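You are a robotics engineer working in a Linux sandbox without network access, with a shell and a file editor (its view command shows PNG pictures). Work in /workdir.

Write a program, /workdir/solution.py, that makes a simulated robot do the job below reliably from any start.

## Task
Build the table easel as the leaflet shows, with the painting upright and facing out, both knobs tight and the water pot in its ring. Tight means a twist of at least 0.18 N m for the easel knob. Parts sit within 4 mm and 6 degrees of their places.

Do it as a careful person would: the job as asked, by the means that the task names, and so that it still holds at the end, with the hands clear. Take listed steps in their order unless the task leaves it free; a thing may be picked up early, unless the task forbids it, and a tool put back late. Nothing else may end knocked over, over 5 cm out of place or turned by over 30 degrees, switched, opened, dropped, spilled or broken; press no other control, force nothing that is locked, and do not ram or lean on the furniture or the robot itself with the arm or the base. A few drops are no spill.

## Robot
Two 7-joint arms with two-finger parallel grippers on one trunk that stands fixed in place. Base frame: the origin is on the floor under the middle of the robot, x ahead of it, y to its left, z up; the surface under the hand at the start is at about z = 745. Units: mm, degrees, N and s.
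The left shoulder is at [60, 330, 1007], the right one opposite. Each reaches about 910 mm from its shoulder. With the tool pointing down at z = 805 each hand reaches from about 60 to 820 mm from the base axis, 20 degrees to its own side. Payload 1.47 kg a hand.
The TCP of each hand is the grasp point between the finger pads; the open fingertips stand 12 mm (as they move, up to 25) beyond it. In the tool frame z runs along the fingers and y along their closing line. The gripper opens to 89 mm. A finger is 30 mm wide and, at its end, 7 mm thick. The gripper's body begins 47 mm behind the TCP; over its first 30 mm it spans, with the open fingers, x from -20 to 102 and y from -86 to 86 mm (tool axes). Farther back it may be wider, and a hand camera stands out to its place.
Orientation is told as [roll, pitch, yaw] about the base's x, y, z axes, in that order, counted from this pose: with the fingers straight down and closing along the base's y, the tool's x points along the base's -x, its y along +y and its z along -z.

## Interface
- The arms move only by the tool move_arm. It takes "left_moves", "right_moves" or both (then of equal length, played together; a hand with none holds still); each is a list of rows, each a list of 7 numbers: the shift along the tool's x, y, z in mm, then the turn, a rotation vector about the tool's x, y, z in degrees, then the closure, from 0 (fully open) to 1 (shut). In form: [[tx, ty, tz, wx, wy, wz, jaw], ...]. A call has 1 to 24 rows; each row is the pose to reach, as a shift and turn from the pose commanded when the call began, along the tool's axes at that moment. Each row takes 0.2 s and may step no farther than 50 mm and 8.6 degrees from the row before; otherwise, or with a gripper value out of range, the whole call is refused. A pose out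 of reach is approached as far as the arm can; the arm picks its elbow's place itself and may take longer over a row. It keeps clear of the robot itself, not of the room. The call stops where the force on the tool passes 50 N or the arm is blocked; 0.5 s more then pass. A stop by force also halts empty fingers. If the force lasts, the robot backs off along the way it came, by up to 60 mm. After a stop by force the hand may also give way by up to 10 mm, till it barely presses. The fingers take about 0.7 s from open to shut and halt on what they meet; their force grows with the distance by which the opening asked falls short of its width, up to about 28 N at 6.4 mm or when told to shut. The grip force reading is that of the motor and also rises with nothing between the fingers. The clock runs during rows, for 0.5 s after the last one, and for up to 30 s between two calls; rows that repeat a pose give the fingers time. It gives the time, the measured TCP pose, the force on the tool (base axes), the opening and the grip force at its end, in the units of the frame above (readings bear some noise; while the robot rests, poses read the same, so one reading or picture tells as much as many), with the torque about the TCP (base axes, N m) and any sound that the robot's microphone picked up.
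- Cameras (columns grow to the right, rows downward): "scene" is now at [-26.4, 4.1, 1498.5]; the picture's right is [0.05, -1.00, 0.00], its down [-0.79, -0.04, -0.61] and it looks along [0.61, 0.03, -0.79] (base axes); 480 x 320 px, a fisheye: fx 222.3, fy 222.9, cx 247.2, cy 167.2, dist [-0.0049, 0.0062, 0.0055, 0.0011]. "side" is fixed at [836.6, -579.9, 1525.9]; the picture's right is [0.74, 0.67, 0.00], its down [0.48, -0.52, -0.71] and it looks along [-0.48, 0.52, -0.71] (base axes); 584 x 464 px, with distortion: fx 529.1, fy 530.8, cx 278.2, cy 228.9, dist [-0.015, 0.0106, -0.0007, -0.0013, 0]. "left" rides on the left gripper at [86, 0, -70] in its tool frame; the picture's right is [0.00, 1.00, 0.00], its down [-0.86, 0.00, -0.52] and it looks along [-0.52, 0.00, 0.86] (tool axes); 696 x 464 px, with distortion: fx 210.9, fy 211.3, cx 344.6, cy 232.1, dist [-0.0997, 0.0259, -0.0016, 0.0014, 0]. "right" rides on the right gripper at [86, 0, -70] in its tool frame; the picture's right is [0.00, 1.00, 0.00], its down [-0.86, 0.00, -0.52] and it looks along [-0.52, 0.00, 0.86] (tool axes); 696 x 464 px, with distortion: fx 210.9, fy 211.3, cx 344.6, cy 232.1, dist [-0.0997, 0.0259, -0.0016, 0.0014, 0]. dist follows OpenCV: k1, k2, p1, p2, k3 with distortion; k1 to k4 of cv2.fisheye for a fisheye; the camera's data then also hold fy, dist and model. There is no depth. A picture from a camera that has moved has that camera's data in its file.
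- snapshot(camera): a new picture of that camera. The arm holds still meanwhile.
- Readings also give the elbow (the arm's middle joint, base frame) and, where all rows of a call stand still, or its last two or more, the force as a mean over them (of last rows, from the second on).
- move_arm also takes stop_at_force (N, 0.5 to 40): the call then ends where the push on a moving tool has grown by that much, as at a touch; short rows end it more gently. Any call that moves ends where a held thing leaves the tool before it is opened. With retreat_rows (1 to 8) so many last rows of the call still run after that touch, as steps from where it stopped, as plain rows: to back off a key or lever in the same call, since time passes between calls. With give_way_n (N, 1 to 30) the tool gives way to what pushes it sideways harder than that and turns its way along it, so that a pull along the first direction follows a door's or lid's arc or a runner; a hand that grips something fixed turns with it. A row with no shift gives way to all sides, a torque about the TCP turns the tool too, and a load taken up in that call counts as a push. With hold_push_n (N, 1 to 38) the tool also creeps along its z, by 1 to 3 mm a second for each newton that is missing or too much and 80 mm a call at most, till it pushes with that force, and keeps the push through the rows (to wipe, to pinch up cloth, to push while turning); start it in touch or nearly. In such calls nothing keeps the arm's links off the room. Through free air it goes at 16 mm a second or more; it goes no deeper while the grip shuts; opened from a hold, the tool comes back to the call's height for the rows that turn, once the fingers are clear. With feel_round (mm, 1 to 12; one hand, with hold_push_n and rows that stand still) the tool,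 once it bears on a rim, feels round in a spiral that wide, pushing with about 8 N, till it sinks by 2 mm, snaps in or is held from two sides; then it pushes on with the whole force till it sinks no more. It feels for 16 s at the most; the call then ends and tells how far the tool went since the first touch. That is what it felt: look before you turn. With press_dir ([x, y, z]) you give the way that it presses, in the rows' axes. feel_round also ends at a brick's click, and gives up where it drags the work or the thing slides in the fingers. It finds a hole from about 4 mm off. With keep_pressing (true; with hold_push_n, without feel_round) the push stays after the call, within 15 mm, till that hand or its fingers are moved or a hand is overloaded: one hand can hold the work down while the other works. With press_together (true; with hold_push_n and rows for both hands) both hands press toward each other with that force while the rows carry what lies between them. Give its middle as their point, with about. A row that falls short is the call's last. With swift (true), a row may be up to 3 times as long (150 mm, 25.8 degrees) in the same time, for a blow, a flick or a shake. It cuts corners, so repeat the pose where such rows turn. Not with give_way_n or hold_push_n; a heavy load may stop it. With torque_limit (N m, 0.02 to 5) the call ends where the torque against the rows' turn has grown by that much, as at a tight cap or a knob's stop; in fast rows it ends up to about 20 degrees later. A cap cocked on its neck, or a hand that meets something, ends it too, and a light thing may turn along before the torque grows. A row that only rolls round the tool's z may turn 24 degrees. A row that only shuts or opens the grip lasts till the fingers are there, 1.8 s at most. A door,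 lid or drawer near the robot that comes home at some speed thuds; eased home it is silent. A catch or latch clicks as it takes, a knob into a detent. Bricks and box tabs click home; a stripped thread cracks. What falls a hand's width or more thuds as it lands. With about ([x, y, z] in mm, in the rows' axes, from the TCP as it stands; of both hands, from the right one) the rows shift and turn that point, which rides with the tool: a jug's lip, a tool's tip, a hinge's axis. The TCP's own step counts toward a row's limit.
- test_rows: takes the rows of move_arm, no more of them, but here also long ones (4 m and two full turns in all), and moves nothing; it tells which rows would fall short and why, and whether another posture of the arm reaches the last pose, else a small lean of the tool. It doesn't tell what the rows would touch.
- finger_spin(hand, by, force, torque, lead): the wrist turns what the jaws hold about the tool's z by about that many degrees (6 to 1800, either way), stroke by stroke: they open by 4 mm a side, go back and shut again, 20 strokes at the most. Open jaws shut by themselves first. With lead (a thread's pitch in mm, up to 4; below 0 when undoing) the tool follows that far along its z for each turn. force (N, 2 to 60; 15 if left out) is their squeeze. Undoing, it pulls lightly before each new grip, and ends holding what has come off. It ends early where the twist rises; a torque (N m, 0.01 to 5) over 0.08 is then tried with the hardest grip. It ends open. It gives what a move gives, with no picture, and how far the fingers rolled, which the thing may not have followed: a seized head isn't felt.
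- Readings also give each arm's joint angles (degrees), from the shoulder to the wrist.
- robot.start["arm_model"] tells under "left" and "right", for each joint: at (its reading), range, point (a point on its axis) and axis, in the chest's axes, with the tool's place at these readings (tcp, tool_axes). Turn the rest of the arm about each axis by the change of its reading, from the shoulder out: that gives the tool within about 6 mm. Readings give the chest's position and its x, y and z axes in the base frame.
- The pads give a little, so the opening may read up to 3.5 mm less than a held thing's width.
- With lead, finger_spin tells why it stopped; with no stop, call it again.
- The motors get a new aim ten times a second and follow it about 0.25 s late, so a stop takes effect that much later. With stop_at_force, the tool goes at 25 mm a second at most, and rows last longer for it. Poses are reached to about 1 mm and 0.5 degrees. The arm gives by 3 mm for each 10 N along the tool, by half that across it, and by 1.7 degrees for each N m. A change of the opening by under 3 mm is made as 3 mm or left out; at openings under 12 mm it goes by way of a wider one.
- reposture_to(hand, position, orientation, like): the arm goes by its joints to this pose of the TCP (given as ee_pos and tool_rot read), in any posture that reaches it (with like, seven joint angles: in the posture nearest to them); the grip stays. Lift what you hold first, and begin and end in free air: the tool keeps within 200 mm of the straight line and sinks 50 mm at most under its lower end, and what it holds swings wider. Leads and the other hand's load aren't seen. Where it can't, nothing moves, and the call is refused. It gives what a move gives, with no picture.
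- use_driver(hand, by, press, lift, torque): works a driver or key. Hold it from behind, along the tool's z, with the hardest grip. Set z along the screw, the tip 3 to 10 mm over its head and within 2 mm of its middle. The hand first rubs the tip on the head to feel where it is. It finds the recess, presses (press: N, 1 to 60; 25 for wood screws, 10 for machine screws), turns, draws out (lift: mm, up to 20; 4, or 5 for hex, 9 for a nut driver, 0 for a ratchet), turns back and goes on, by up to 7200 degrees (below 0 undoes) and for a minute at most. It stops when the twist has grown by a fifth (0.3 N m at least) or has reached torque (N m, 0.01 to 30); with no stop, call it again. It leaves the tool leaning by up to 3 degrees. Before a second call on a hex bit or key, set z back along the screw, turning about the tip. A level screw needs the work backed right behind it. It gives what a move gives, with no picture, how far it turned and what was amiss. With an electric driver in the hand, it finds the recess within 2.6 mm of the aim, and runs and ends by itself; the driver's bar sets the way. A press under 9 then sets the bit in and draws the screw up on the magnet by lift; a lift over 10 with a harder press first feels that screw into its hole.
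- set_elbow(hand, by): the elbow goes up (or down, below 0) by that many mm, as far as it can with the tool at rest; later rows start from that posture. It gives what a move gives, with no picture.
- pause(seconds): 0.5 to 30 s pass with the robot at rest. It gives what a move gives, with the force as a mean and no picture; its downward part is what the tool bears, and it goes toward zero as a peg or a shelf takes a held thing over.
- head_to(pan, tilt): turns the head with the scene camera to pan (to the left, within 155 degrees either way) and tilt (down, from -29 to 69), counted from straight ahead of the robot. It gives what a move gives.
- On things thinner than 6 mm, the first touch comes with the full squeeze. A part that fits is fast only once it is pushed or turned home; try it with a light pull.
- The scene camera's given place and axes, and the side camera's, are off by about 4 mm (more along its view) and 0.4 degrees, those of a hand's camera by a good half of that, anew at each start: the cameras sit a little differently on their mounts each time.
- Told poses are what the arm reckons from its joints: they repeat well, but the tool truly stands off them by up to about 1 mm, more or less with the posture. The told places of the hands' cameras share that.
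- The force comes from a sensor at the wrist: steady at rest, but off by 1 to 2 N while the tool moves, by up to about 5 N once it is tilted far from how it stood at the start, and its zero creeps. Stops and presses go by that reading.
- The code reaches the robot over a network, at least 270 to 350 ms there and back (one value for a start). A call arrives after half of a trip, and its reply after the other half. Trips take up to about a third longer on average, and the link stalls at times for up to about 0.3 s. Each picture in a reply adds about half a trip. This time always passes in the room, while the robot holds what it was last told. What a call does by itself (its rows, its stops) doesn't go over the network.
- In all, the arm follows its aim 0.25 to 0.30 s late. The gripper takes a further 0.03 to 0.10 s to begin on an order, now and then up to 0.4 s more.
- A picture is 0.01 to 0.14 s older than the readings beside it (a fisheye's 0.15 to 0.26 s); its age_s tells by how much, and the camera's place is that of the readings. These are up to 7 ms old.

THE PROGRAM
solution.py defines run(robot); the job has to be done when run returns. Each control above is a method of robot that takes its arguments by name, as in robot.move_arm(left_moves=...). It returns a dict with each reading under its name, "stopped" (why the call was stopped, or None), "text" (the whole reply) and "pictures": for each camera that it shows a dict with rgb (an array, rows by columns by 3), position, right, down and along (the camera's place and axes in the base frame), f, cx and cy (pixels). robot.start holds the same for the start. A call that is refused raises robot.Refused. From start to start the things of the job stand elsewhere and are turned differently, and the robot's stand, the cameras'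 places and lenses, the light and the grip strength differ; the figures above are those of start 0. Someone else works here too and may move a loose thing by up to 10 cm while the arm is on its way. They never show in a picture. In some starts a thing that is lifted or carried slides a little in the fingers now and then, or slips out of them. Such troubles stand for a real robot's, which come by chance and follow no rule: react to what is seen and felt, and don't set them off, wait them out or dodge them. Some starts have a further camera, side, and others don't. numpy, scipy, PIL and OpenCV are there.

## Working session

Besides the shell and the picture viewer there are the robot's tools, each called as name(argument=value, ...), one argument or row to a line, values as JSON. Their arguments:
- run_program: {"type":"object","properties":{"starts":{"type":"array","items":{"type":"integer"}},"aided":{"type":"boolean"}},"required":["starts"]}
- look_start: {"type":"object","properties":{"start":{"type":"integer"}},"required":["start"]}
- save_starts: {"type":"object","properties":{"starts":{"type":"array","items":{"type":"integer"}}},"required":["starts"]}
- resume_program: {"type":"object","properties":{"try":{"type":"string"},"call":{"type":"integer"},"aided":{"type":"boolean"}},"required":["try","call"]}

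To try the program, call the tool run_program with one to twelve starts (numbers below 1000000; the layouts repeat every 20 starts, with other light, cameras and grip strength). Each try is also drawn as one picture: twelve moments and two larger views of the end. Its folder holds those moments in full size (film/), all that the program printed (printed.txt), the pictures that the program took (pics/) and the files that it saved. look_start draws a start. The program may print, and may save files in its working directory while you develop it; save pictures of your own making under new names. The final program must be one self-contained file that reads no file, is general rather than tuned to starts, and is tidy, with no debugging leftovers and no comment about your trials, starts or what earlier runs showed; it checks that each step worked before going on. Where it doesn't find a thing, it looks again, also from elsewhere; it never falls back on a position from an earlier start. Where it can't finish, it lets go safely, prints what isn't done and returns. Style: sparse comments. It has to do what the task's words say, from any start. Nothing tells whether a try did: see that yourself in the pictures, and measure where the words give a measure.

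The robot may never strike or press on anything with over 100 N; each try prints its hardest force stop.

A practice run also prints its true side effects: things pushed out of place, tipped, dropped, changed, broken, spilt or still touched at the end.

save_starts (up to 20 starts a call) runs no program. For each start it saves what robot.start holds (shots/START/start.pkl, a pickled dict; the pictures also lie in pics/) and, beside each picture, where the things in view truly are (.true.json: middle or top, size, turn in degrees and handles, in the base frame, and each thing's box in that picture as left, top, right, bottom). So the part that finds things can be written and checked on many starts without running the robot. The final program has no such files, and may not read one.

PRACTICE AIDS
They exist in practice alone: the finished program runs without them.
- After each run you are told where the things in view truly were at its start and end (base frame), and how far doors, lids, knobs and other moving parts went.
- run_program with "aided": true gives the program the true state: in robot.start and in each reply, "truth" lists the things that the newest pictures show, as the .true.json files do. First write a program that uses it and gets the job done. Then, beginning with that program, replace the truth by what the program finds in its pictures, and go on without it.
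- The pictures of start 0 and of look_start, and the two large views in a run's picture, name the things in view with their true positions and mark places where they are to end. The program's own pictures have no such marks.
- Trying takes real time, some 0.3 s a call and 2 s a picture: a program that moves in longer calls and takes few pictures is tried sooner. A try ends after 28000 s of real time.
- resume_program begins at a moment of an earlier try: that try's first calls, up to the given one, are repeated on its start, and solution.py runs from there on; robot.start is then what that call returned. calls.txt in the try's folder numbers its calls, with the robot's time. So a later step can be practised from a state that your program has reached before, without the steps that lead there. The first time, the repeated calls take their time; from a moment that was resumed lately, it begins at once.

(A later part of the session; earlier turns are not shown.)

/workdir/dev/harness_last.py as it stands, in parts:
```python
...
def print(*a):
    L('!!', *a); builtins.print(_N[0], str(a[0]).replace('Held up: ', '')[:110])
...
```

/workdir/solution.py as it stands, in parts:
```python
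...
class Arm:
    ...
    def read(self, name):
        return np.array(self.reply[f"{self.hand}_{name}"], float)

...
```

run_program(
  starts=[320,322,323,324,325,326,327,330],
)

```text
start 320: the program ran to its end; ended at 1057 s after 507 calls; force stops 0; side effects: none; picture: runs/039_start320/film.png
truly, at the start (base frame, mm): easel base middle [444.0, -14.0, 759.0], turned 176.0 degrees; easel upright middle [525.0, 290.0, 872.0], turned -90.0 degrees; riser block middle [524.0, 339.0, 764.0], turned -116.0 degrees; easel upright middle [525.0, 220.0, 872.0], turned -90.0 degrees; riser block middle [500.0, 145.0, 764.0], turned -39.0 degrees; canvas ledge middle [408.0, 277.0, 765.0], turned -180.0 degrees; flower painting middle [520.0, -260.0, 813.0], turned -90.0 degrees; clamp bar middle [403.0, -378.0, 767.0], turned 86.0 degrees; head rail middle [290.0, 221.0, 766.0], turned -90.0 degrees; blue water pot middle [367.0, -207.0, 771.0], turned 101.0 degrees; easel knob middle [489.0, -377.0, 765.0], turned -10.0 degrees; easel knob middle [272.0, -422.0, 757.0], turned -166.0 degrees; easel fittings board middle [410.0, -260.0, 758.0], turned -90.0 degrees; easel parts board middle [410.0, 221.0, 761.0], turned -90.0 degrees; easel leaflet middle [706.0, -83.0, 878.0], turned -82.0 degrees
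truly, at the end (base frame, mm): easel base middle [444.0, -14.0, 759.0], turned 175.0 degrees; easel upright middle [498.0, -32.0, 870.0], turned 174.0 degrees; riser block middle [498.0, -32.0, 784.0], turned 175.0 degrees; easel upright middle [389.0, -23.0, 870.0], turned -5.0 degrees; riser block middle [388.0, -23.0, 784.0], turned 84.0 degrees; canvas ledge middle [444.0, -18.0, 807.0], turned 175.0 degrees; flower painting middle [446.0, -5.0, 867.0], turned 175.0 degrees; clamp bar middle [444.0, -14.0, 937.0], turned 175.0 degrees; head rail middle [443.0, -28.0, 972.0], turned -4.0 degrees; blue water pot middle [449.0, 47.0, 769.0], turned -113.0 degrees; easel knob middle [389.0, -24.0, 989.0], turned -64.0 degrees; easel knob middle [498.0, -32.0, 989.0], turned 169.0 degrees; yellow t-shirt middle [555.0, -586.0, 773.0], its own corners (two of the hem, then the upper outer ends) [[492.0, -568.0, 747.0], [521.0, -655.0, 747.0], [551.0, -682.0, 746.0], [511.0, -504.0, 746.0]], the middle of its top edge [655.0, -607.0, 747.0], 20% lying open; easel fittings board middle [410.0, -260.0, 758.0], turned -90.0 degrees
A knob is tightened with 0.28 N m.
A knob is tightened with 0.26 N m.
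The easel is built.

start 322: the program ran to its end; ended at 1154 s after 567 calls; force stops 0; side effects: none; picture: runs/039_start322/film.png
truly, at the start (base frame, mm): easel base middle [456.0, -10.0, 759.0], turned 82.0 degrees; easel upright middle [575.0, 290.0, 872.0], turned -90.0 degrees; riser block middle [482.0, 300.0, 764.0], turned 89.0 degrees; easel upright middle [575.0, 220.0, 872.0], turned -90.0 degrees; riser block middle [485.0, 209.0, 764.0], turned 16.0 degrees; canvas ledge middle [422.0, 220.0, 765.0], turned -90.0 degrees; flower painting middle [570.0, -260.0, 813.0], turned -90.0 degrees; clamp bar middle [425.0, -333.0, 767.0], turned -90.0 degrees; head rail middle [340.0, 220.0, 766.0], turned -90.0 degrees; blue water pot middle [322.0, -204.0, 771.0], turned 132.0 degrees; easel knob middle [489.0, -417.0, 757.0], turned 159.0 degrees; easel knob middle [329.0, -427.0, 757.0], turned 77.0 degrees; easel parts board middle [460.0, 220.0, 761.0], turned -90.0 degrees; easel fittings board middle [460.0, -260.0, 758.0], turned -90.0 degrees
truly, at the end (base frame, mm): easel base middle [455.0, -10.0, 759.0], turned 82.0 degrees; easel upright middle [449.0, 47.0, 870.0], turned 171.0 degrees; riser block middle [450.0, 46.0, 784.0], turned -9.0 degrees; easel upright middle [433.0, -63.0, 870.0], turned 82.0 degrees; riser block middle [434.0, -63.0, 784.0], turned -99.0 degrees; canvas ledge middle [452.0, -9.0, 807.0], turned 82.0 degrees; flower painting middle [465.0, -11.0, 867.0], turned 82.0 degrees; clamp bar middle [455.0, -10.0, 937.0], turned 82.0 degrees; head rail middle [441.0, -8.0, 972.0], turned -98.0 degrees; blue water pot middle [516.0, -18.0, 769.0], turned 176.0 degrees; easel knob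 middle [433.0, -63.0, 989.0], turned -23.0 degrees; easel knob middle [449.0, 47.0, 989.0], turned 94.0 degrees
Held up: the ledge has moved.
A knob is tightened with 0.28 N m.
A knob is tightened with 0.30 N m.
The easel is built.

start 323: the program ran to its end; ended at 1109 s after 554 calls; force stops 0; side effects: none; picture: runs/039_start323/film.png
truly, at the start (base frame, mm): easel base middle [531.0, 23.0, 759.0], turned -99.0 degrees; easel upright middle [621.0, 335.0, 872.0], turned -95.0 degrees; riser block middle [505.0, 409.0, 761.0], turned 23.0 degrees; easel upright middle [616.0, 265.0, 872.0], turned -95.0 degrees; riser block middle [571.0, 262.0, 764.0], turned -163.0 degrees; canvas ledge middle [463.0, 278.0, 765.0], turned -95.0 degrees; flower painting middle [626.0, -206.0, 813.0], turned -90.0 degrees; clamp bar middle [537.0, -206.0, 773.0], turned -90.0 degrees; head rail middle [381.0, 285.0, 766.0], turned -95.0 degrees; blue water pot middle [459.0, -199.0, 771.0], turned -96.0 degrees; easel knob middle [704.0, -255.0, 757.0], turned 155.0 degrees; easel knob middle [387.0, -256.0, 765.0], turned -109.0 degrees; easel parts board middle [501.0, 275.0, 761.0], turned -95.0 degrees; easel fittings board middle [516.0, -206.0, 758.0], turned -90.0 degrees
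truly, at the end (base frame, mm): easel base middle [531.0, 23.0, 759.0], turned -99.0 degrees; easel upright middle [553.0, 75.0, 870.0], turned 80.0 degrees; riser block middle [553.0, 75.0, 784.0], turned -101.0 degrees; easel upright middle [537.0, -33.0, 870.0], turned -99.0 degrees; riser block middle [536.0, -34.0, 784.0], turned 171.0 degrees; canvas ledge middle [535.0, 22.0, 807.0], turned -99.0 degrees; flower painting middle [522.0, 24.0, 867.0], turned -99.0 degrees; clamp bar middle [532.0, 23.0, 937.0], turned -99.0 degrees; head rail middle [545.0, 20.0, 972.0], turned 82.0 degrees; blue water pot middle [471.0, 33.0, 769.0], turned 124.0 degrees; easel knob middle [553.0, 75.0, 989.0], turned -58.0 degrees; easel knob middle [537.0, -33.0, 989.0], turned 50.0 degrees
A knob is tightened with 0.26 N m.
A knob is tightened with 0.26 N m.
The easel is built.

start 324: the program ran to its end; ended at 1001 s after 520 calls; force stops 0; side effects: none; picture: runs/039_start324/film.png
truly, at the start (base frame, mm): easel base middle [446.0, 12.0, 759.0], turned -105.0 degrees; easel upright middle [618.0, 368.0, 872.0], turned -88.0 degrees; riser block middle [534.0, 327.0, 764.0], turned 97.0 degrees; easel upright middle [620.0, 298.0, 872.0], turned -88.0 degrees; riser block middle [614.0, 249.0, 764.0], turned 82.0 degrees; canvas ledge middle [467.0, 293.0, 765.0], turned -88.0 degrees; flower painting middle [648.0, -252.0, 813.0], turned -89.0 degrees; clamp bar middle [559.0, -253.0, 773.0], turned -89.0 degrees; head rail middle [385.0, 290.0, 766.0], turned -88.0 degrees; blue water pot middle [496.0, -190.0, 771.0], turned 93.0 degrees; easel knob middle [408.0, -272.0, 765.0], turned 137.0 degrees; easel knob middle [345.0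, -312.0, 757.0], turned -103.0 degrees; easel fittings board middle [538.0, -253.0, 758.0], turned -89.0 degrees; easel parts board middle [505.0, 294.0, 761.0], turned -88.0 degrees
truly, at the end (base frame, mm): easel base middle [446.0, 13.0, 759.0], turned -106.0 degrees; easel upright middle [474.0, 62.0, 870.0], turned 73.0 degrees; riser block middle [474.0, 62.0, 784.0], turned 164.0 degrees; easel upright middle [445.0, -44.0, 870.0], turned -106.0 degrees; riser block middle [444.0, -44.0, 784.0], turned 74.0 degrees; canvas ledge middle [449.0, 12.0, 807.0], turned -106.0 degrees; flower painting middle [437.0, 15.0, 867.0], turned -105.0 degrees; clamp bar middle [446.0, 13.0, 937.0], turned -106.0 degrees; head rail middle [460.0, 9.0, 972.0], turned -105.0 degrees; blue water pot middle [387.0, 29.0, 769.0], turned -16.0 degrees; easel knob middle [445.0, -44.0, 989.0], turned -79.0 degrees; easel knob middle [474.0, 62.0, 989.0], turned -168.0 degrees
Held up: the upright has slid in the fingers.
A knob is tightened with 0.27 N m.
A knob is tightened with 0.29 N m.
The easel is built.

start 325: the program ran to its end; ended at 1136 s after 561 calls; force stops 0; side effects: none; picture: runs/039_start325/film.png
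truly, at the start (base frame, mm): easel base middle [526.0, -74.0, 759.0], turned -96.0 degrees; easel upright middle [625.0, 240.0, 872.0], turned -90.0 degrees; riser block middle [599.0, 303.0, 761.0], turned -80.0 degrees; easel upright middle [625.0, 170.0, 872.0], turned -90.0 degrees; riser block middle [555.0, 150.0, 764.0], turned -90.0 degrees; canvas ledge middle [472.0, 170.0, 765.0], turned -90.0 degrees; flower painting middle [629.0, -305.0, 813.0], turned -90.0 degrees; clamp bar middle [540.0, -305.0, 773.0], turned -90.0 degrees; head rail middle [390.0, 170.0, 766.0], turned -90.0 degrees; blue water pot middle [475.0, -261.0, 771.0], turned 101.0 degrees; easel knob middle [336.0, -373.0, 757.0], turned 178.0 degrees; easel knob middle [560.0, -456.0, 757.0], turned -173.0 degrees; easel fittings board middle [519.0, -306.0, 758.0], turned -90.0 degrees; easel parts board middle [510.0, 170.0, 761.0], turned -90.0 degrees
truly, at the end (base frame, mm): easel base middle [526.0, -74.0, 759.0], turned -96.0 degrees; easel upright middle [546.0, -21.0, 870.0], turned 82.0 degrees; riser block middle [546.0, -20.0, 784.0], turned 174.0 degrees; easel upright middle [534.0, -130.0, 870.0], turned -7.0 degrees; riser block middle [534.0, -130.0, 784.0], turned 84.0 degrees; canvas ledge middle [530.0, -74.0, 807.0], turned -96.0 degrees; flower painting middle [518.0, -73.0, 867.0], turned -96.0 degrees; clamp bar middle [527.0, -74.0, 937.0], turned -96.0 degrees; head rail middle [540.0, -75.0, 972.0], turned 85.0 degrees; blue water pot middle [466.0, -67.0, 769.0], turned 3.0 degrees; easel knob middle [534.0, -130.0, 989.0], turned -110.0 degrees; easel knob middle [546.0, -21.0, 989.0], turned 167.0 degrees
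Held up: the fingers missed the riser.
A knob is tightened with 0.25 N m.
A knob is tightened with 0.24 N m.
The easel is built.

start 326: the program ran to its end; ended at 1051 s after 512 calls; force stops 0; side effects: none; picture: runs/039_start326/film.png
truly, at the start (base frame, mm): easel base middle [464.0, 4.0, 759.0], turned -88.0 degrees; easel upright middle [567.0, 297.0, 872.0], turned -93.0 degrees; riser block middle [550.0, 356.0, 762.0], turned 85.0 degrees; easel upright middle [564.0, 227.0, 872.0], turned -93.0 degrees; riser block middle [541.0, 154.0, 764.0], turned 118.0 degrees; canvas ledge middle [411.0, 235.0, 765.0], turned -93.0 degrees; flower painting middle [570.0, -260.0, 813.0], turned -90.0 degrees; clamp bar middle [472.0, -291.0, 773.0], turned -89.0 degrees; head rail middle [329.0, 239.0, 766.0], turned -93.0 degrees; blue water pot middle [370.0, -228.0, 771.0], turned 105.0 degrees; easel knob middle [297.0, -283.0, 759.0], turned -88.0 degrees; easel knob middle [445.0, -402.0, 757.0], turned -77.0 degrees; easel parts board middle [449.0, 233.0, 761.0], turned -93.0 degrees; easel leaflet middle [794.0, 77.0, 878.0], turned -108.0 degrees; easel fittings board middle [460.0, -260.0, 758.0], turned -90.0 degrees
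truly, at the end (base frame, mm): easel base middle [464.0, 4.0, 759.0], turned -88.0 degrees; easel upright middle [476.0, 60.0, 870.0], turned 91.0 degrees; riser block middle [476.0, 60.0, 784.0], turned -88.0 degrees; easel upright middle [480.0, -50.0, 870.0], turned 91.0 degrees; riser block middle [479.0, -50.0, 784.0], turned 91.0 degrees; canvas ledge middle [468.0, 4.0, 807.0], turned -88.0 degrees; flower painting middle [455.0, 5.0, 867.0], turned -88.0 degrees; clamp bar middle [464.0, 4.0, 937.0], turned -88.0 degrees; head rail middle [478.0, 5.0, 972.0], turned 93.0 degrees; blue water pot middle [404.0, 3.0, 769.0], turned -13.0 degrees; easel knob middle [480.0, -50.0, 989.0], turned -5.0 degrees; easel knob middle [477.0, 60.0, 989.0], turned 89.0 degrees
A knob is tightened with 0.27 N m.
A knob is tightened with 0.30 N m.
The easel is built.

start 327: the program ran to its end; ended at 998 s after 502 calls; force stops 0; side effects: none; picture: runs/039_start327/film.png
truly, at the start (base frame, mm): easel base middle [556.0, -26.0, 759.0], turned -77.0 degrees; easel upright middle [675.0, 290.0, 872.0], turned -90.0 degrees; riser block middle [677.0, 386.0, 756.0], turned 33.0 degrees; easel upright middle [675.0, 220.0, 872.0], turned -90.0 degrees; riser block middle [683.0, 162.0, 764.0], turned 33.0 degrees; canvas ledge middle [544.0, 295.0, 765.0], turned -90.0 degrees; flower painting middle [670.0, -260.0, 813.0], turned -90.0 degrees; clamp bar middle [581.0, -260.0, 773.0], turned -90.0 degrees; head rail middle [440.0, 220.0, 766.0], turned -90.0 degrees; blue water pot middle [448.0, -207.0, 771.0], turned -148.0 degrees; easel knob middle [516.0, -321.0, 765.0], turned -117.0 degrees; easel knob middle [493.0, -422.0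, 757.0], turned 52.0 degrees; easel fittings board middle [560.0, -260.0, 758.0], turned -90.0 degrees; easel parts board middle [560.0, 220.0, 761.0], turned -90.0 degrees
truly, at the end (base frame, mm): easel base middle [555.0, -26.0, 759.0], turned -78.0 degrees; easel upright middle [558.0, 31.0, 870.0], turned -79.0 degrees; riser block middle [557.0, 31.0, 784.0], turned 13.0 degrees; easel upright middle [581.0, -76.0, 870.0], turned -77.0 degrees; riser block middle [581.0, -77.0, 784.0], turned 12.0 degrees; canvas ledge middle [559.0, -25.0, 807.0], turned -78.0 degrees; flower painting middle [547.0, -27.0, 867.0], turned -78.0 degrees; clamp bar middle [556.0, -25.0, 937.0], turned -78.0 degrees; head rail middle [570.0, -22.0, 972.0], turned -77.0 degrees; blue water pot middle [496.0, -38.0, 769.0], turned 99.0 degrees; easel knob middle [582.0, -76.0, 989.0], turned -75.0 degrees; easel knob middle [558.0, 31.0, 989.0], turned -79.0 degrees
A knob is tightened with 0.32 N m.
A knob is tightened with 0.27 N m.
The easel is built.

start 330: the program ran to its end; ended at 1126 s after 549 calls; force stops 0; side effects: none; picture: runs/039_start330/film.png
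truly, at the start (base frame, mm): easel base middle [428.0, 86.0, 759.0], turned 119.0 degrees; easel upright middle [532.0, 406.0, 872.0], turned -94.0 degrees; riser block middle [465.0, 474.0, 760.0], turned 83.0 degrees; easel upright middle [527.0, 336.0, 872.0], turned -94.0 degrees; riser block middle [512.0, 283.0, 764.0], turned -7.0 degrees; canvas ledge middle [374.0, 347.0, 765.0], turned -94.0 degrees; flower painting middle [520.0, -160.0, 813.0], turned -90.0 degrees; clamp bar middle [431.0, -160.0, 773.0], turned -90.0 degrees; head rail middle [292.0, 353.0, 766.0], turned -94.0 degrees; blue water pot middle [355.0, -137.0, 771.0], turned 48.0 degrees; easel knob middle [377.0, -309.0, 757.0], turned 68.0 degrees; easel knob middle [221.0, -243.0, 757.0], turned -89.0 degrees; easel parts board middle [412.0, 344.0, 761.0], turned -94.0 degrees; easel fittings board middle [410.0, -160.0, 758.0], turned -90.0 degrees; easel leaflet middle [736.0, 160.0, 878.0], turned -86.0 degrees
truly, at the end (base frame, mm): easel base middle [428.0, 86.0, 759.0], turned 118.0 degrees; easel upright middle [389.0, 128.0, 870.0], turned -153.0 degrees; riser block middle [390.0, 129.0, 784.0], turned -62.0 degrees; easel upright middle [441.0, 32.0, 870.0], turned 118.0 degrees; riser block middle [441.0, 31.0, 784.0], turned -152.0 degrees; canvas ledge middle [425.0, 85.0, 807.0], turned 118.0 degrees; flower painting middle [436.0, 90.0, 867.0], turned 119.0 degrees; clamp bar middle [428.0, 86.0, 937.0], turned 118.0 degrees; head rail middle [415.0, 79.0, 972.0], turned -62.0 degrees; blue water pot middle [482.0, 115.0, 769.0], turned 72.0 degrees; easel knob middle [441.0, 32.0, 989.0], turned 76.0 degrees; easel knob middle [389.0, 128.0, 989.0], turned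 63.0 degrees; easel parts board middle [412.0, 344.0, 761.0], turned -94.0 degrees; yellow t-shirt middle [555.0, -486.0, 773.0], its own corners (two of the hem, then the upper outer ends) [[492.0, -468.0, 747.0], [521.0, -555.0, 747.0], [551.0, -582.0, 746.0], [511.0, -404.0, 746.0]], the middle of its top edge [655.0, -507.0, 747.0], 20% lying open
A knob is tightened with 0.26 N m.
Held up: the knob is not seen on its seat.
A knob is tightened with 0.27 N m.
The easel is built.
```

```bash
cd /workdir; cmp solution.py dev/final_v5.py && echo same
cat > dev/chk.py <<'E'
import numpy as np,sys
# base x y yaw | ledge | painting | clamp | rail | pot | knob | knob  (x y, copied from the run's true end places)
N=[('ledge',0,4),('painting',0,-8),('clamp',0,.5),('rail',0,14),('pot',0,-61),('knob',55,14),('knob',55,14)]
for l in sys.stdin:
    v=list(map(float,l.split())); a=np.radians(v[3]); R=np.array([[np.cos(a),np.sin(a)],[-np.sin(a),np.cos(a)]])
    d=(np.reshape(v[4:],(-1,2))-v[1:3])@R.T
    print(int(v[0]),*['%s %.1f'%(n,np.hypot(abs(p[0])-x,p[1]-y)) for (n,x,y),p in zip(N,d)])
E
python3 dev/chk.py <<'E'
320 444 -14 175 444 -18 446 -5 444 -14 443 -28 449 47 389 -24 498 -32
322 455 -10 82 452 -9 465 -11 455 -10 441 -8 516 -18 433 -63 449 47
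323 531 23 -99 535 22 522 24 532 23 545 20 471 33 553 75 537 -33
324 446 13 -106 449 12 437 15 446 13 460 9 387 29 445 -44 474 62
325 526 -74 -96 530 -74 518 -73 527 -74 540 -75 466 -67 534 -130 546 -21
326 464 4 -88 468 4 455 5 464 4 478 5 404 3 480 -50 477 60
327 555 -26 -78 559 -25 547 -27 556 -25 570 -22 496 -38 582 -76 558 31
330 428 86 118 425 85 436 90 428 86 415 79 482 115 441 32 389 128
E
python3 - <<'E'
import cv2,glob,numpy as np
ims=[]
for d in sorted(glob.glob('runs/039_*')):
    im=cv2.imread(sorted(glob.glob(d+'/film/*.png'))[-1]); h,w=im.shape[:2]
    im=cv2.resize(im[int(.15*h):int(.75*h),int(.3*w):int(.75*w)],(400,356),interpolation=cv2.INTER_CUBIC); cv2.putText(im,d[-3:],(5,22),0,.8,(0,0,255),2); ims.append(im)
cv2.imwrite('pics/a.png',np.vstack([np.hstack(ims[:4]),np.hstack(ims[4:])]))
E
```

```text
same
320 ledge 0.3 painting 1.7 clamp 0.5 rail 0.2 pot 0.4 knob 1.3 knob 0.9
322 ledge 1.1 painting 2.1 clamp 0.5 rail 0.1 pot 0.8 knob 0.7 knob 0.6
323 ledge 0.4 painting 1.1 clamp 0.5 rail 0.8 pot 0.5 knob 0.5 knob 0.9
324 ledge 0.9 painting 1.3 clamp 0.5 rail 0.6 pot 0.9 knob 0.8 knob 0.6
325 ledge 0.4 painting 0.2 clamp 0.5 rail 0.5 pot 0.9 knob 0.2 knob 0.4
326 ledge 0.1 painting 1.6 clamp 0.5 rail 0.5 pot 1.5 knob 0.5 knob 1.1
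327 ledge 0.2 painting 0.7 clamp 1.0 rail 1.7 pot 1.0 knob 2.1 knob 0.8
330 ledge 1.0 painting 1.0 clamp 0.5 rail 0.8 pot 0.4 knob 1.2 knob 0.8
```

View /workdir/pics/a.png

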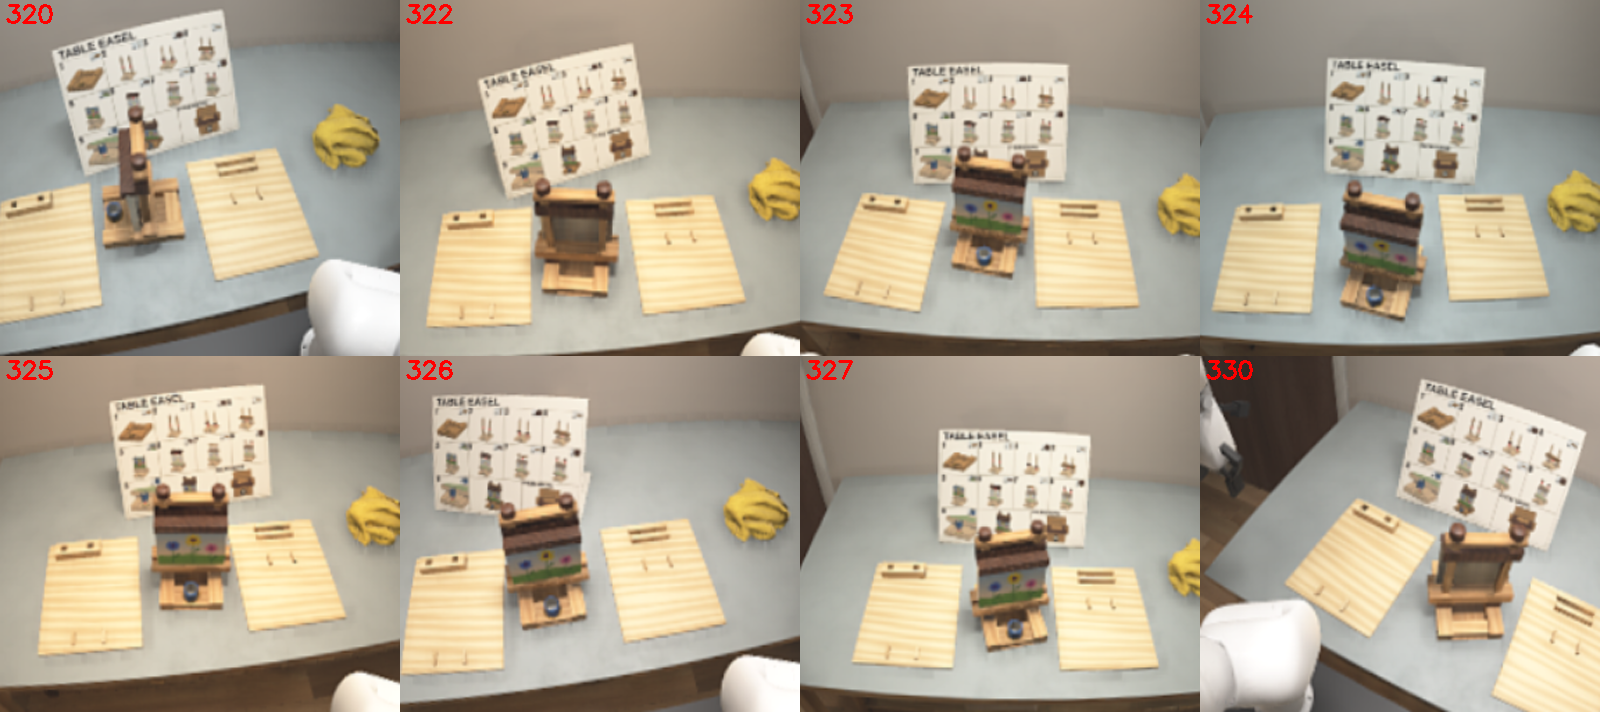

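```bash
cd /workdir && cmp solution.py dev/final_v5.py && echo same && wc -l solution.py && python3 -c "import ast;ast.parse(open('solution.py').read())" && ls
```

```text
same
1908 solution.py
__pycache__
dev
lg
pics
runs
shots
solution.py
start0
tr.py
```

run_program(
  starts=[328,329,331,332,335,336,338,341],
)

```text
start 328: the program ran to its end; ended at 1054 s after 526 calls; force stops 0; side effects: none; picture: runs/040_start328/film.png
truly, at the start (base frame, mm): easel base middle [399.0, -72.0, 759.0], turned 103.0 degrees; easel upright middle [575.0, 240.0, 872.0], turned -90.0 degrees; riser block middle [565.0, 300.0, 761.0], turned 76.0 degrees; easel upright middle [575.0, 170.0, 872.0], turned -90.0 degrees; riser block middle [388.0, 115.0, 764.0], turned 99.0 degrees; canvas ledge middle [419.0, 240.0, 765.0], turned -82.0 degrees; flower painting middle [570.0, -310.0, 813.0], turned -90.0 degrees; clamp bar middle [481.0, -310.0, 773.0], turned -90.0 degrees; head rail middle [340.0, 170.0, 766.0], turned -90.0 degrees; blue water pot middle [374.0, -256.0, 771.0], turned -170.0 degrees; easel knob middle [291.0, -338.0, 757.0], turned 11.0 degrees; easel knob middle [513.0, -459.0, 757.0], turned 61.0 degrees; easel parts board middle [460.0, 170.0, 761.0], turned -90.0 degrees; easel fittings board middle [460.0, -310.0, 758.0], turned -90.0 degrees; easel leaflet middle [778.0, 35.0, 878.0], turned -91.0 degrees
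truly, at the end (base frame, mm): easel base middle [399.0, -72.0, 759.0], turned 103.0 degrees; easel upright middle [373.0, -21.0, 870.0], turned -78.0 degrees; riser block middle [374.0, -21.0, 784.0], turned -77.0 degrees; easel upright middle [398.0, -128.0, 870.0], turned -78.0 degrees; riser block middle [398.0, -128.0, 784.0], turned 13.0 degrees; canvas ledge middle [396.0, -72.0, 807.0], turned 103.0 degrees; flower painting middle [409.0, -70.0, 867.0], turned 103.0 degrees; clamp bar middle [399.0, -72.0, 937.0], turned 103.0 degrees; head rail middle [385.0, -75.0, 972.0], turned -77.0 degrees; blue water pot middle [459.0, -57.0, 769.0], turned -161.0 degrees; easel knob middle [398.0, -128.0, 989.0], turned -70.0 degrees; easel knob middle [373.0, -22.0, 989.0], turned -102.0 degrees; easel fittings board middle [460.0, -310.0, 758.0], turned -90.0 degrees
A knob is tightened with 0.26 N m.
A knob is tightened with 0.24 N m.
The easel is built.

start 329: the program ran to its end; ended at 1014 s after 505 calls; force stops 0; side effects: none; picture: runs/040_start329/film.png
truly, at the start (base frame, mm): easel base middle [483.0, 73.0, 759.0], turned -95.0 degrees; easel upright middle [575.0, 390.0, 872.0], turned -90.0 degrees; riser block middle [488.0, 484.0, 756.0], turned -107.0 degrees; easel upright middle [575.0, 320.0, 872.0], turned -90.0 degrees; riser block middle [513.0, 271.0, 764.0], turned 8.0 degrees; canvas ledge middle [423.0, 348.0, 765.0], turned 87.0 degrees; flower painting middle [570.0, -160.0, 813.0], turned -90.0 degrees; clamp bar middle [508.0, -230.0, 772.0], turned 92.0 degrees; head rail middle [340.0, 320.0, 766.0], turned -90.0 degrees; blue water pot middle [485.0, -92.0, 771.0], turned 51.0 degrees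; easel knob middle [392.0, -304.0, 757.0], turned -106.0 degrees; easel knob middle [638.0, -281.0, 757.0], turned -137.0 degrees; easel fittings board middle [460.0, -160.0, 758.0], turned -90.0 degrees; easel parts board middle [460.0, 320.0, 761.0], turned -90.0 degrees; easel leaflet middle [759.0, 129.0, 878.0], turned -85.0 degrees
truly, at the end (base frame, mm): easel base middle [483.0, 73.0, 759.0], turned -95.0 degrees; easel upright middle [502.0, 127.0, 870.0], turned -96.0 degrees; riser block middle [501.0, 127.0, 784.0], turned 175.0 degrees; easel upright middle [493.0, 18.0, 870.0], turned -95.0 degrees; riser block middle [492.0, 17.0, 784.0], turned -4.0 degrees; canvas ledge middle [487.0, 73.0, 807.0], turned -95.0 degrees; flower painting middle [476.0, 74.0, 867.0], turned -95.0 degrees; clamp bar middle [484.0, 73.0, 937.0], turned -95.0 degrees; head rail middle [497.0, 73.0, 972.0], turned 86.0 degrees; blue water pot middle [423.0, 78.0, 769.0], turned -105.0 degrees; easel knob middle [502.0, 127.0, 989.0], turned -175.0 degrees; easel knob middle [493.0, 18.0, 989.0], turned -59.0 degrees; easel parts board middle [460.0, 320.0, 761.0], turned -90.0 degrees
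A knob is tightened with 0.28 N m.
A knob is tightened with 0.28 N m.
The easel is built.

start 331: the program ran to its end; ended at 1030 s after 507 calls; force stops 0; side effects: none; picture: runs/040_start331/film.png
truly, at the start (base frame, mm): easel base middle [452.0, 68.0, 759.0], turned -86.0 degrees; easel upright middle [571.0, 403.0, 872.0], turned -89.0 degrees; riser block middle [463.0, 385.0, 764.0], turned 124.0 degrees; easel upright middle [573.0, 333.0, 872.0], turned -89.0 degrees; riser block middle [503.0, 311.0, 764.0], turned -89.0 degrees; canvas ledge middle [465.0, 470.0, 763.0], turned 13.0 degrees; flower painting middle [570.0, -160.0, 813.0], turned -90.0 degrees; clamp bar middle [465.0, -213.0, 772.0], turned 5.0 degrees; head rail middle [338.0, 327.0, 766.0], turned -89.0 degrees; blue water pot middle [408.0, -105.0, 771.0], turned -95.0 degrees; easel knob middle [435.0, -316.0, 757.0], turned -41.0 degrees; easel knob middle [609.0, -235.0, 765.0], turned 127.0 degrees; easel parts board middle [458.0, 330.0, 761.0], turned -89.0 degrees; easel fittings board middle [460.0, -160.0, 758.0], turned -90.0 degrees; easel leaflet middle [761.0, 169.0, 878.0], turned -79.0 degrees
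truly, at the end (base frame, mm): easel base middle [452.0, 68.0, 759.0], turned -86.0 degrees; easel upright middle [462.0, 124.0, 870.0], turned 92.0 degrees; riser block middle [462.0, 124.0, 784.0], turned 2.0 degrees; easel upright middle [469.0, 14.0, 870.0], turned -87.0 degrees; riser block middle [469.0, 14.0, 784.0], turned -174.0 degrees; canvas ledge middle [456.0, 69.0, 807.0], turned -86.0 degrees; flower painting middle [444.0, 68.0, 867.0], turned -86.0 degrees; clamp bar middle [452.0, 68.0, 937.0], turned -86.0 degrees; head rail middle [466.0, 69.0, 972.0], turned -85.0 degrees; blue water pot middle [391.0, 64.0, 769.0], turned 93.0 degrees; easel knob middle [462.0, 124.0, 989.0], turned 175.0 degrees; easel knob middle [470.0, 14.0, 989.0], turned -83.0 degrees; easel parts board middle [458.0, 330.0, 761.0], turned -89.0 degrees
A knob is tightened with 0.27 N m.
A knob is tightened with 0.29 N m.
The easel is built.

start 332: the program ran to its end; ended at 1571 s after 687 calls; force stops 0; side effects: none; picture: runs/040_start332/film.png
truly, at the start (base frame, mm): easel base middle [509.0, 68.0, 759.0], turned -78.0 degrees; easel upright middle [625.0, 390.0, 872.0], turned -90.0 degrees; riser block middle [560.0, 470.0, 756.0], turned -8.0 degrees; easel upright middle [625.0, 320.0, 872.0], turned -90.0 degrees; riser block middle [617.0, 243.0, 764.0], turned 1.0 degrees; canvas ledge middle [472.0, 320.0, 765.0], turned -90.0 degrees; flower painting middle [620.0, -160.0, 813.0], turned -90.0 degrees; clamp bar middle [528.0, -287.0, 766.0], turned -65.0 degrees; head rail middle [390.0, 320.0, 766.0], turned -90.0 degrees; blue water pot middle [539.0, -155.0, 771.0], turned 107.0 degrees; easel knob middle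 [370.0, -234.0, 765.0], turned 177.0 degrees; easel knob middle [425.0, -240.0, 765.0], turned -90.0 degrees; easel parts board middle [510.0, 320.0, 761.0], turned -90.0 degrees; easel fittings board middle [510.0, -160.0, 758.0], turned -90.0 degrees
truly, at the end (base frame, mm): easel base middle [544.0, 51.0, 762.0], turned -65.0 degrees; easel upright middle [534.0, 111.0, 871.0], turned -67.0 degrees; riser block middle [533.0, 108.0, 785.0], turned 25.0 degrees; easel upright middle [580.0, 11.0, 874.0], turned 115.0 degrees; riser block middle [579.0, 8.0, 788.0], turned 24.0 degrees; canvas ledge middle [547.0, 55.0, 810.0], turned -65.0 degrees; flower painting middle [536.0, 51.0, 870.0], turned -66.0 degrees; clamp bar middle [544.0, 58.0, 940.0], turned -65.0 degrees; head rail middle [557.0, 66.0, 974.0], turned -65.0 degrees; blue water pot middle [488.0, 26.0, 773.0], turned 142.0 degrees; easel knob middle [534.0, 115.0, 990.0], turned 114.0 degrees; easel knob middle [580.0, 15.0, 994.0], turned -69.0 degrees
Held up: the riser slipped out of the fingers.
Held up: the right hand met something on its way.
Held up: the right hand met something on its way.
Held up: the right hand met something on its way.
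Held up: the right hand met something on its way.
Held up: the right hand met something on its way.
Held up: the right hand met something on its way.
Held up: the right hand met something on its way.
Held up: the right hand met something on its way.
Held up: the right hand met something on its way.
Held up: the right hand met something on its way.
Held up: the base has moved.
Held up: there is no free way for the right hand.
A knob is tightened with 0.27 N m.
A knob is tightened with 0.30 N m.
The easel is built.

start 335: the program ran to its end; ended at 1059 s after 511 calls; force stops 0; side effects: none; picture: runs/040_start335/film.png
truly, at the start (base frame, mm): easel base middle [492.0, -13.0, 759.0], turned 73.0 degrees; easel upright middle [578.0, 308.0, 872.0], turned -96.0 degrees; riser block middle [487.0, 342.0, 764.0], turned -176.0 degrees; easel upright middle [571.0, 239.0, 872.0], turned -96.0 degrees; riser block middle [532.0, 165.0, 764.0], turned 28.0 degrees; canvas ledge middle [418.0, 254.0, 765.0], turned -96.0 degrees; flower painting middle [570.0, -260.0, 813.0], turned -90.0 degrees; clamp bar middle [481.0, -260.0, 773.0], turned -90.0 degrees; head rail middle [337.0, 263.0, 766.0], turned -96.0 degrees; blue water pot middle [333.0, -197.0, 771.0], turned -36.0 degrees; easel knob middle [375.0, -423.0, 757.0], turned -113.0 degrees; easel knob middle [460.0, -404.0, 757.0], turned 60.0 degrees; easel fittings board middle [460.0, -260.0, 758.0], turned -90.0 degrees; easel parts board middle [456.0, 251.0, 761.0], turned -96.0 degrees; easel leaflet middle [777.0, -14.0, 878.0], turned -91.0 degrees
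truly, at the end (base frame, mm): easel base middle [491.0, -13.0, 759.0], turned 73.0 degrees; easel upright middle [494.0, 44.0, 870.0], turned 162.0 degrees; riser block middle [494.0, 44.0, 784.0], turned 72.0 degrees; easel upright middle [461.0, -61.0, 870.0], turned 72.0 degrees; riser block middle [462.0, -61.0, 784.0], turned -17.0 degrees; canvas ledge middle [487.0, -12.0, 807.0], turned 73.0 degrees; flower painting middle [500.0, -14.0, 867.0], turned 73.0 degrees; clamp bar middle [490.0, -12.0, 937.0], turned 73.0 degrees; head rail middle [476.0, -9.0, 972.0], turned -107.0 degrees; blue water pot middle [550.0, -30.0, 769.0], turned 11.0 degrees; easel knob middle [493.0, 45.0, 989.0], turned -40.0 degrees; easel knob middle [461.0, -61.0, 990.0], turned 75.0 degrees
A knob is tightened with 0.28 N m.
A knob is tightened with 0.28 N m.
The easel is built.

start 336: the program ran to its end; ended at 1251 s after 628 calls; force stops 0; side effects: none; picture: runs/040_start336/film.png
truly, at the start (base frame, mm): easel base middle [460.0, -89.0, 759.0], turned -92.0 degrees; easel upright middle [575.0, 240.0, 872.0], turned -90.0 degrees; riser block middle [528.0, 334.0, 756.0], turned 38.0 degrees; easel upright middle [575.0, 170.0, 872.0], turned -90.0 degrees; riser block middle [484.0, 108.0, 764.0], turned -5.0 degrees; canvas ledge middle [422.0, 170.0, 765.0], turned -90.0 degrees; flower painting middle [570.0, -310.0, 813.0], turned -90.0 degrees; clamp bar middle [481.0, -310.0, 773.0], turned -90.0 degrees; head rail middle [340.0, 170.0, 766.0], turned -90.0 degrees; blue water pot middle [326.0, -237.0, 771.0], turned 24.0 degrees; easel knob middle [644.0, -346.0, 757.0], turned -143.0 degrees; easel knob middle [460.0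, -451.0, 759.0], turned -159.0 degrees; easel parts board middle [460.0, 170.0, 761.0], turned -90.0 degrees; easel fittings board middle [460.0, -310.0, 758.0], turned -90.0 degrees; easel leaflet middle [773.0, -57.0, 878.0], turned -87.0 degrees; yellow t-shirt middle [605.0, -636.0, 773.0], its own corners (two of the hem, then the upper outer ends) [[542.0, -618.0, 747.0], [571.0, -705.0, 747.0], [601.0, -732.0, 746.0], [561.0, -553.0, 746.0]], the middle of its top edge [705.0, -657.0, 747.0], 20% lying open
truly, at the end (base frame, mm): easel base middle [459.0, -89.0, 759.0], turned -93.0 degrees; easel upright middle [475.0, -35.0, 870.0], turned 176.0 degrees; riser block middle [475.0, -35.0, 784.0], turned -3.0 degrees; easel upright middle [471.0, -144.0, 870.0], turned 87.0 degrees; riser block middle [470.0, -144.0, 784.0], turned 87.0 degrees; canvas ledge middle [463.0, -89.0, 807.0], turned -93.0 degrees; flower painting middle [449.0, -90.0, 867.0], turned -93.0 degrees; clamp bar middle [459.0, -89.0, 937.0], turned -93.0 degrees; head rail middle [473.0, -89.0, 972.0], turned -92.0 degrees; blue water pot middle [398.0, -87.0, 769.0], turned -117.0 degrees; easel knob middle [471.0, -144.0, 989.0], turned -45.0 degrees; easel knob middle [475.0, -35.0, 989.0], turned 85.0 degrees; easel fittings board middle [460.0, -310.0, 758.0], turned -90.0 degrees
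Held up: there is no free way for the left hand.
Held up: the clamp bar slipped out of the fingers.
A knob is tightened with 0.30 N m.
Held up: the knob does not go in.
Held up: the knob does not go in.
A knob is tightened with 0.26 N m.
The easel is built.

start 338: the program ran to its end; ended at 1016 s after 517 calls; force stops 0; side effects: none; picture: runs/040_start338/film.png
truly, at the start (base frame, mm): easel base middle [423.0, 39.0, 759.0], turned -87.0 degrees; easel upright middle [495.0, 362.0, 872.0], turned -83.0 degrees; riser block middle [417.0, 395.0, 764.0], turned -6.0 degrees; easel upright middle [503.0, 292.0, 872.0], turned -83.0 degrees; riser block middle [519.0, 222.0, 764.0], turned 176.0 degrees; canvas ledge middle [351.0, 274.0, 765.0], turned -83.0 degrees; flower painting middle [522.0, -255.0, 813.0], turned -99.0 degrees; clamp bar middle [434.0, -241.0, 773.0], turned -99.0 degrees; head rail middle [270.0, 265.0, 766.0], turned -83.0 degrees; blue water pot middle [377.0, -168.0, 771.0], turned -75.0 degrees; easel knob middle [263.0, -244.0, 765.0], turned 68.0 degrees; easel knob middle [256.0, -302.0, 765.0], turned 41.0 degrees; easel parts board middle [389.0, 279.0, 761.0], turned -83.0 degrees; easel fittings board middle [413.0, -238.0, 758.0], turned -99.0 degrees; easel leaflet middle [733.0, 13.0, 878.0], turned -90.0 degrees
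truly, at the end (base frame, mm): easel base middle [422.0, 39.0, 759.0], turned -87.0 degrees; easel upright middle [433.0, 95.0, 870.0], turned 92.0 degrees; riser block middle [433.0, 95.0, 784.0], turned -87.0 degrees; easel upright middle [439.0, -15.0, 870.0], turned -87.0 degrees; riser block middle [439.0, -15.0, 784.0], turned -178.0 degrees; canvas ledge middle [426.0, 39.0, 807.0], turned -87.0 degrees; flower painting middle [412.0, 41.0, 867.0], turned -87.0 degrees; clamp bar middle [422.0, 39.0, 937.0], turned -87.0 degrees; head rail middle [436.0, 40.0, 972.0], turned -86.0 degrees; blue water pot middle [362.0, 35.0, 769.0], turned -39.0 degrees; easel knob middle [439.0, -15.0, 989.0], turned 119.0 degrees; easel knob middle [433.0, 94.0, 989.0], turned 163.0 degrees; yellow t-shirt middle [555.0, -536.0, 773.0], its own corners (two of the hem, then the upper outer ends) [[492.0, -518.0, 747.0], [521.0, -605.0, 747.0], [551.0, -632.0, 746.0], [511.0, -454.0, 746.0]], the middle of its top edge [655.0, -557.0, 747.0], 20% lying open; easel parts board middle [389.0, 279.0, 761.0], turned -83.0 degrees
A knob is tightened with 0.26 N m.
A knob is tightened with 0.26 N m.
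Held up: the water pot slipped out of the fingers.
The easel is built.

start 341: the program ran to its end; ended at 1056 s after 524 calls; force stops 0; side effects: none; picture: runs/040_start341/film.png
truly, at the start (base frame, mm): easel base middle [447.0, -33.0, 759.0], turned -98.0 degrees; easel upright middle [508.0, 286.0, 872.0], turned -91.0 degrees; riser block middle [493.0, 381.0, 756.0], turned -97.0 degrees; easel upright middle [507.0, 216.0, 872.0], turned -91.0 degrees; riser block middle [319.0, 151.0, 764.0], turned 123.0 degrees; canvas ledge middle [398.0, 332.0, 765.0], turned -82.0 degrees; flower painting middle [492.0, -262.0, 813.0], turned -91.0 degrees; clamp bar middle [402.0, -261.0, 773.0], turned -91.0 degrees; head rail middle [272.0, 220.0, 766.0], turned -91.0 degrees; blue water pot middle [322.0, -217.0, 771.0], turned 143.0 degrees; easel knob middle [272.0, -421.0, 757.0], turned 152.0 degrees; easel knob middle [331.0, -416.0, 757.0], turned -159.0 degrees; easel fittings board middle [382.0, -261.0, 758.0], turned -91.0 degrees; easel parts board middle [392.0, 218.0, 761.0], turned -91.0 degrees
truly, at the end (base frame, mm): easel base middle [446.0, -33.0, 759.0], turned -98.0 degrees; easel upright middle [467.0, 19.0, 870.0], turned 81.0 degrees; riser block middle [467.0, 20.0, 784.0], turned 82.0 degrees; easel upright middle [452.0, -89.0, 870.0], turned -99.0 degrees; riser block middle [452.0, -89.0, 784.0], turned -8.0 degrees; canvas ledge middle [449.0, -33.0, 807.0], turned -98.0 degrees; flower painting middle [438.0, -31.0, 867.0], turned -98.0 degrees; clamp bar middle [446.0, -33.0, 937.0], turned -98.0 degrees; head rail middle [459.0, -34.0, 972.0], turned -98.0 degrees; blue water pot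 middle [385.0, -24.0, 769.0], turned 2.0 degrees; easel knob middle [467.0, 19.0, 989.0], turned -169.0 degrees; easel knob middle [452.0, -89.0, 989.0], turned -158.0 degrees; yellow t-shirt middle [555.0, -586.0, 773.0], its own corners (two of the hem, then the upper outer ends) [[492.0, -568.0, 747.0], [521.0, -655.0, 747.0], [551.0, -682.0, 746.0], [511.0, -504.0, 746.0]], the middle of its top edge [655.0, -607.0, 747.0], 20% lying open; easel fittings board middle [382.0, -261.0, 758.0], turned -91.0 degrees
A knob is tightened with 0.32 N m.
A knob is tightened with 0.28 N m.
Held up: the water pot does not go in.
The easel is built.
```

```bash
cd /workdir && cat dev/chk.py && python3 dev/chk.py <<'EOF'
328 399 -72 103 396 -72 409 -70 399 -72 385 -75 459 -57 398 -128 373 -22
329 483 73 -95 487 73 476 74 484 73 497 73 423 78 502 127 493 18
331 452 68 -86 456 69 444 68 452 68 466 69 391 64 462 124 470 14
332 544 51 -65 547 55 536 51 544 58 557 66 488 26 534 115 580 15
335 491 -13 73 487 -12 500 -14 490 -12 476 -9 550 -30 493 45 461 -61
336 459 -89 -93 463 -89 449 -90 459 -89 473 -89 398 -87 471 -144 475 -35
338 422 39 -87 426 39 412 41 422 39 436 40 362 35 439 -15 433 94
341 446 -33 -98 449 -33 438 -31 446 -33 459 -34 385 -24 467 19 452 -89
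EOF
ls runs/040_start332 runs/040_start332/film; cat lg
```

```text
import numpy as np,sys
# base x y yaw | ledge | painting | clamp | rail | pot | knob | knob  (x y, copied from the run's true end places)
N=[('ledge',0,4),('painting',0,-8),('clamp',0,.5),('rail',0,14),('pot',0,-61),('knob',55,14),('knob',55,14)]
for l in sys.stdin:
    v=list(map(float,l.split())); a=np.radians(v[3]); R=np.array([[np.cos(a),np.sin(a)],[-np.sin(a),np.cos(a)]])
    d=(np.reshape(v[4:],(-1,2))-v[1:3])@R.T
    print(int(v[0]),*['%s %.1f'%(n,np.hypot(abs(p[0])-x,p[1]-y)) for (n,x,y),p in zip(N,d)])
328 ledge 1.3 painting 2.2 clamp 0.5 rail 0.4 pot 1.4 knob 0.8 knob 0.4
329 ledge 0.3 painting 1.0 clamp 0.5 rail 1.2 pot 0.8 knob 0.5 knob 1.3
331 ledge 0.7 painting 0.6 clamp 0.5 rail 0.0 pot 0.3 knob 0.2 knob 0.2
332 ledge 2.4 painting 3.5 clamp 6.8 rail 9.1 pot 1.1 knob 8.3 knob 7.9
335 ledge 0.2 painting 1.9 clamp 1.0 rail 1.6 pot 1.1 knob 1.5 knob 0.7
336 ledge 0.2 painting 2.5 clamp 0.5 rail 0.7 pot 1.2 knob 1.1 knob 0.9
338 ledge 0.2 painting 3.1 clamp 0.5 rail 0.3 pot 1.2 knob 0.2 knob 0.7
341 ledge 1.1 painting 0.9 clamp 0.5 rail 1.3 pot 0.8 knob 0.7 knob 0.5
runs/040_start332:
calls.txt
film
film.png
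pics
printed.txt
solution.py

runs/040_start332/film:
00_0s.png
01_42s.png
02_97s.png
03_175s.png
04_248s.png
05_350s.png
06_499s.png
07_720s.png
08_949s.png
09_1175s.png
10_1380s.png
11_1571s.png
#!/usr/bin/env python3
# lg RUN from to [m]  : compact log between calls; m = leave out plain moves
import sys,re,glob
r,s=sys.argv[1].split('_'); a,b=int(sys.argv[2]),int(sys.argv[3]); o=sys.argv[4] if len(sys.argv)>4 else ''
for l in open(f'/workdir/runs/{int(r):03d}_start{s}/log.txt'):
    m=re.match(r'\[(\d+) \d+s\]\s*(.*)',l)
    if not m: continue
    n,t=int(m[1]),m[2]
    if n>b: break
    if n<a or ('m' in o and ' move ' in t and ('{' not in t or 'M' in o)): continue
    t=re.sub(r'\[\s+','[',t); t=re.sub(r'\s+\]',']',t); t=re.sub(r'\s+',' ',t); t=re.sub(r'\.0?(?=[ \]])','',t)
    t=t.replace(' move','').replace("{'stop_a': ",'{').replace("{'torque': ",'{T').replace('-0 ','0 ')
    if 'j' not in o: t=re.sub(r' J \[.*?\]','',t)
    if 'f' not in o: t=re.sub(r' F \[.*?\] Mz \S+','',t)
    print(n,t[:190])
```

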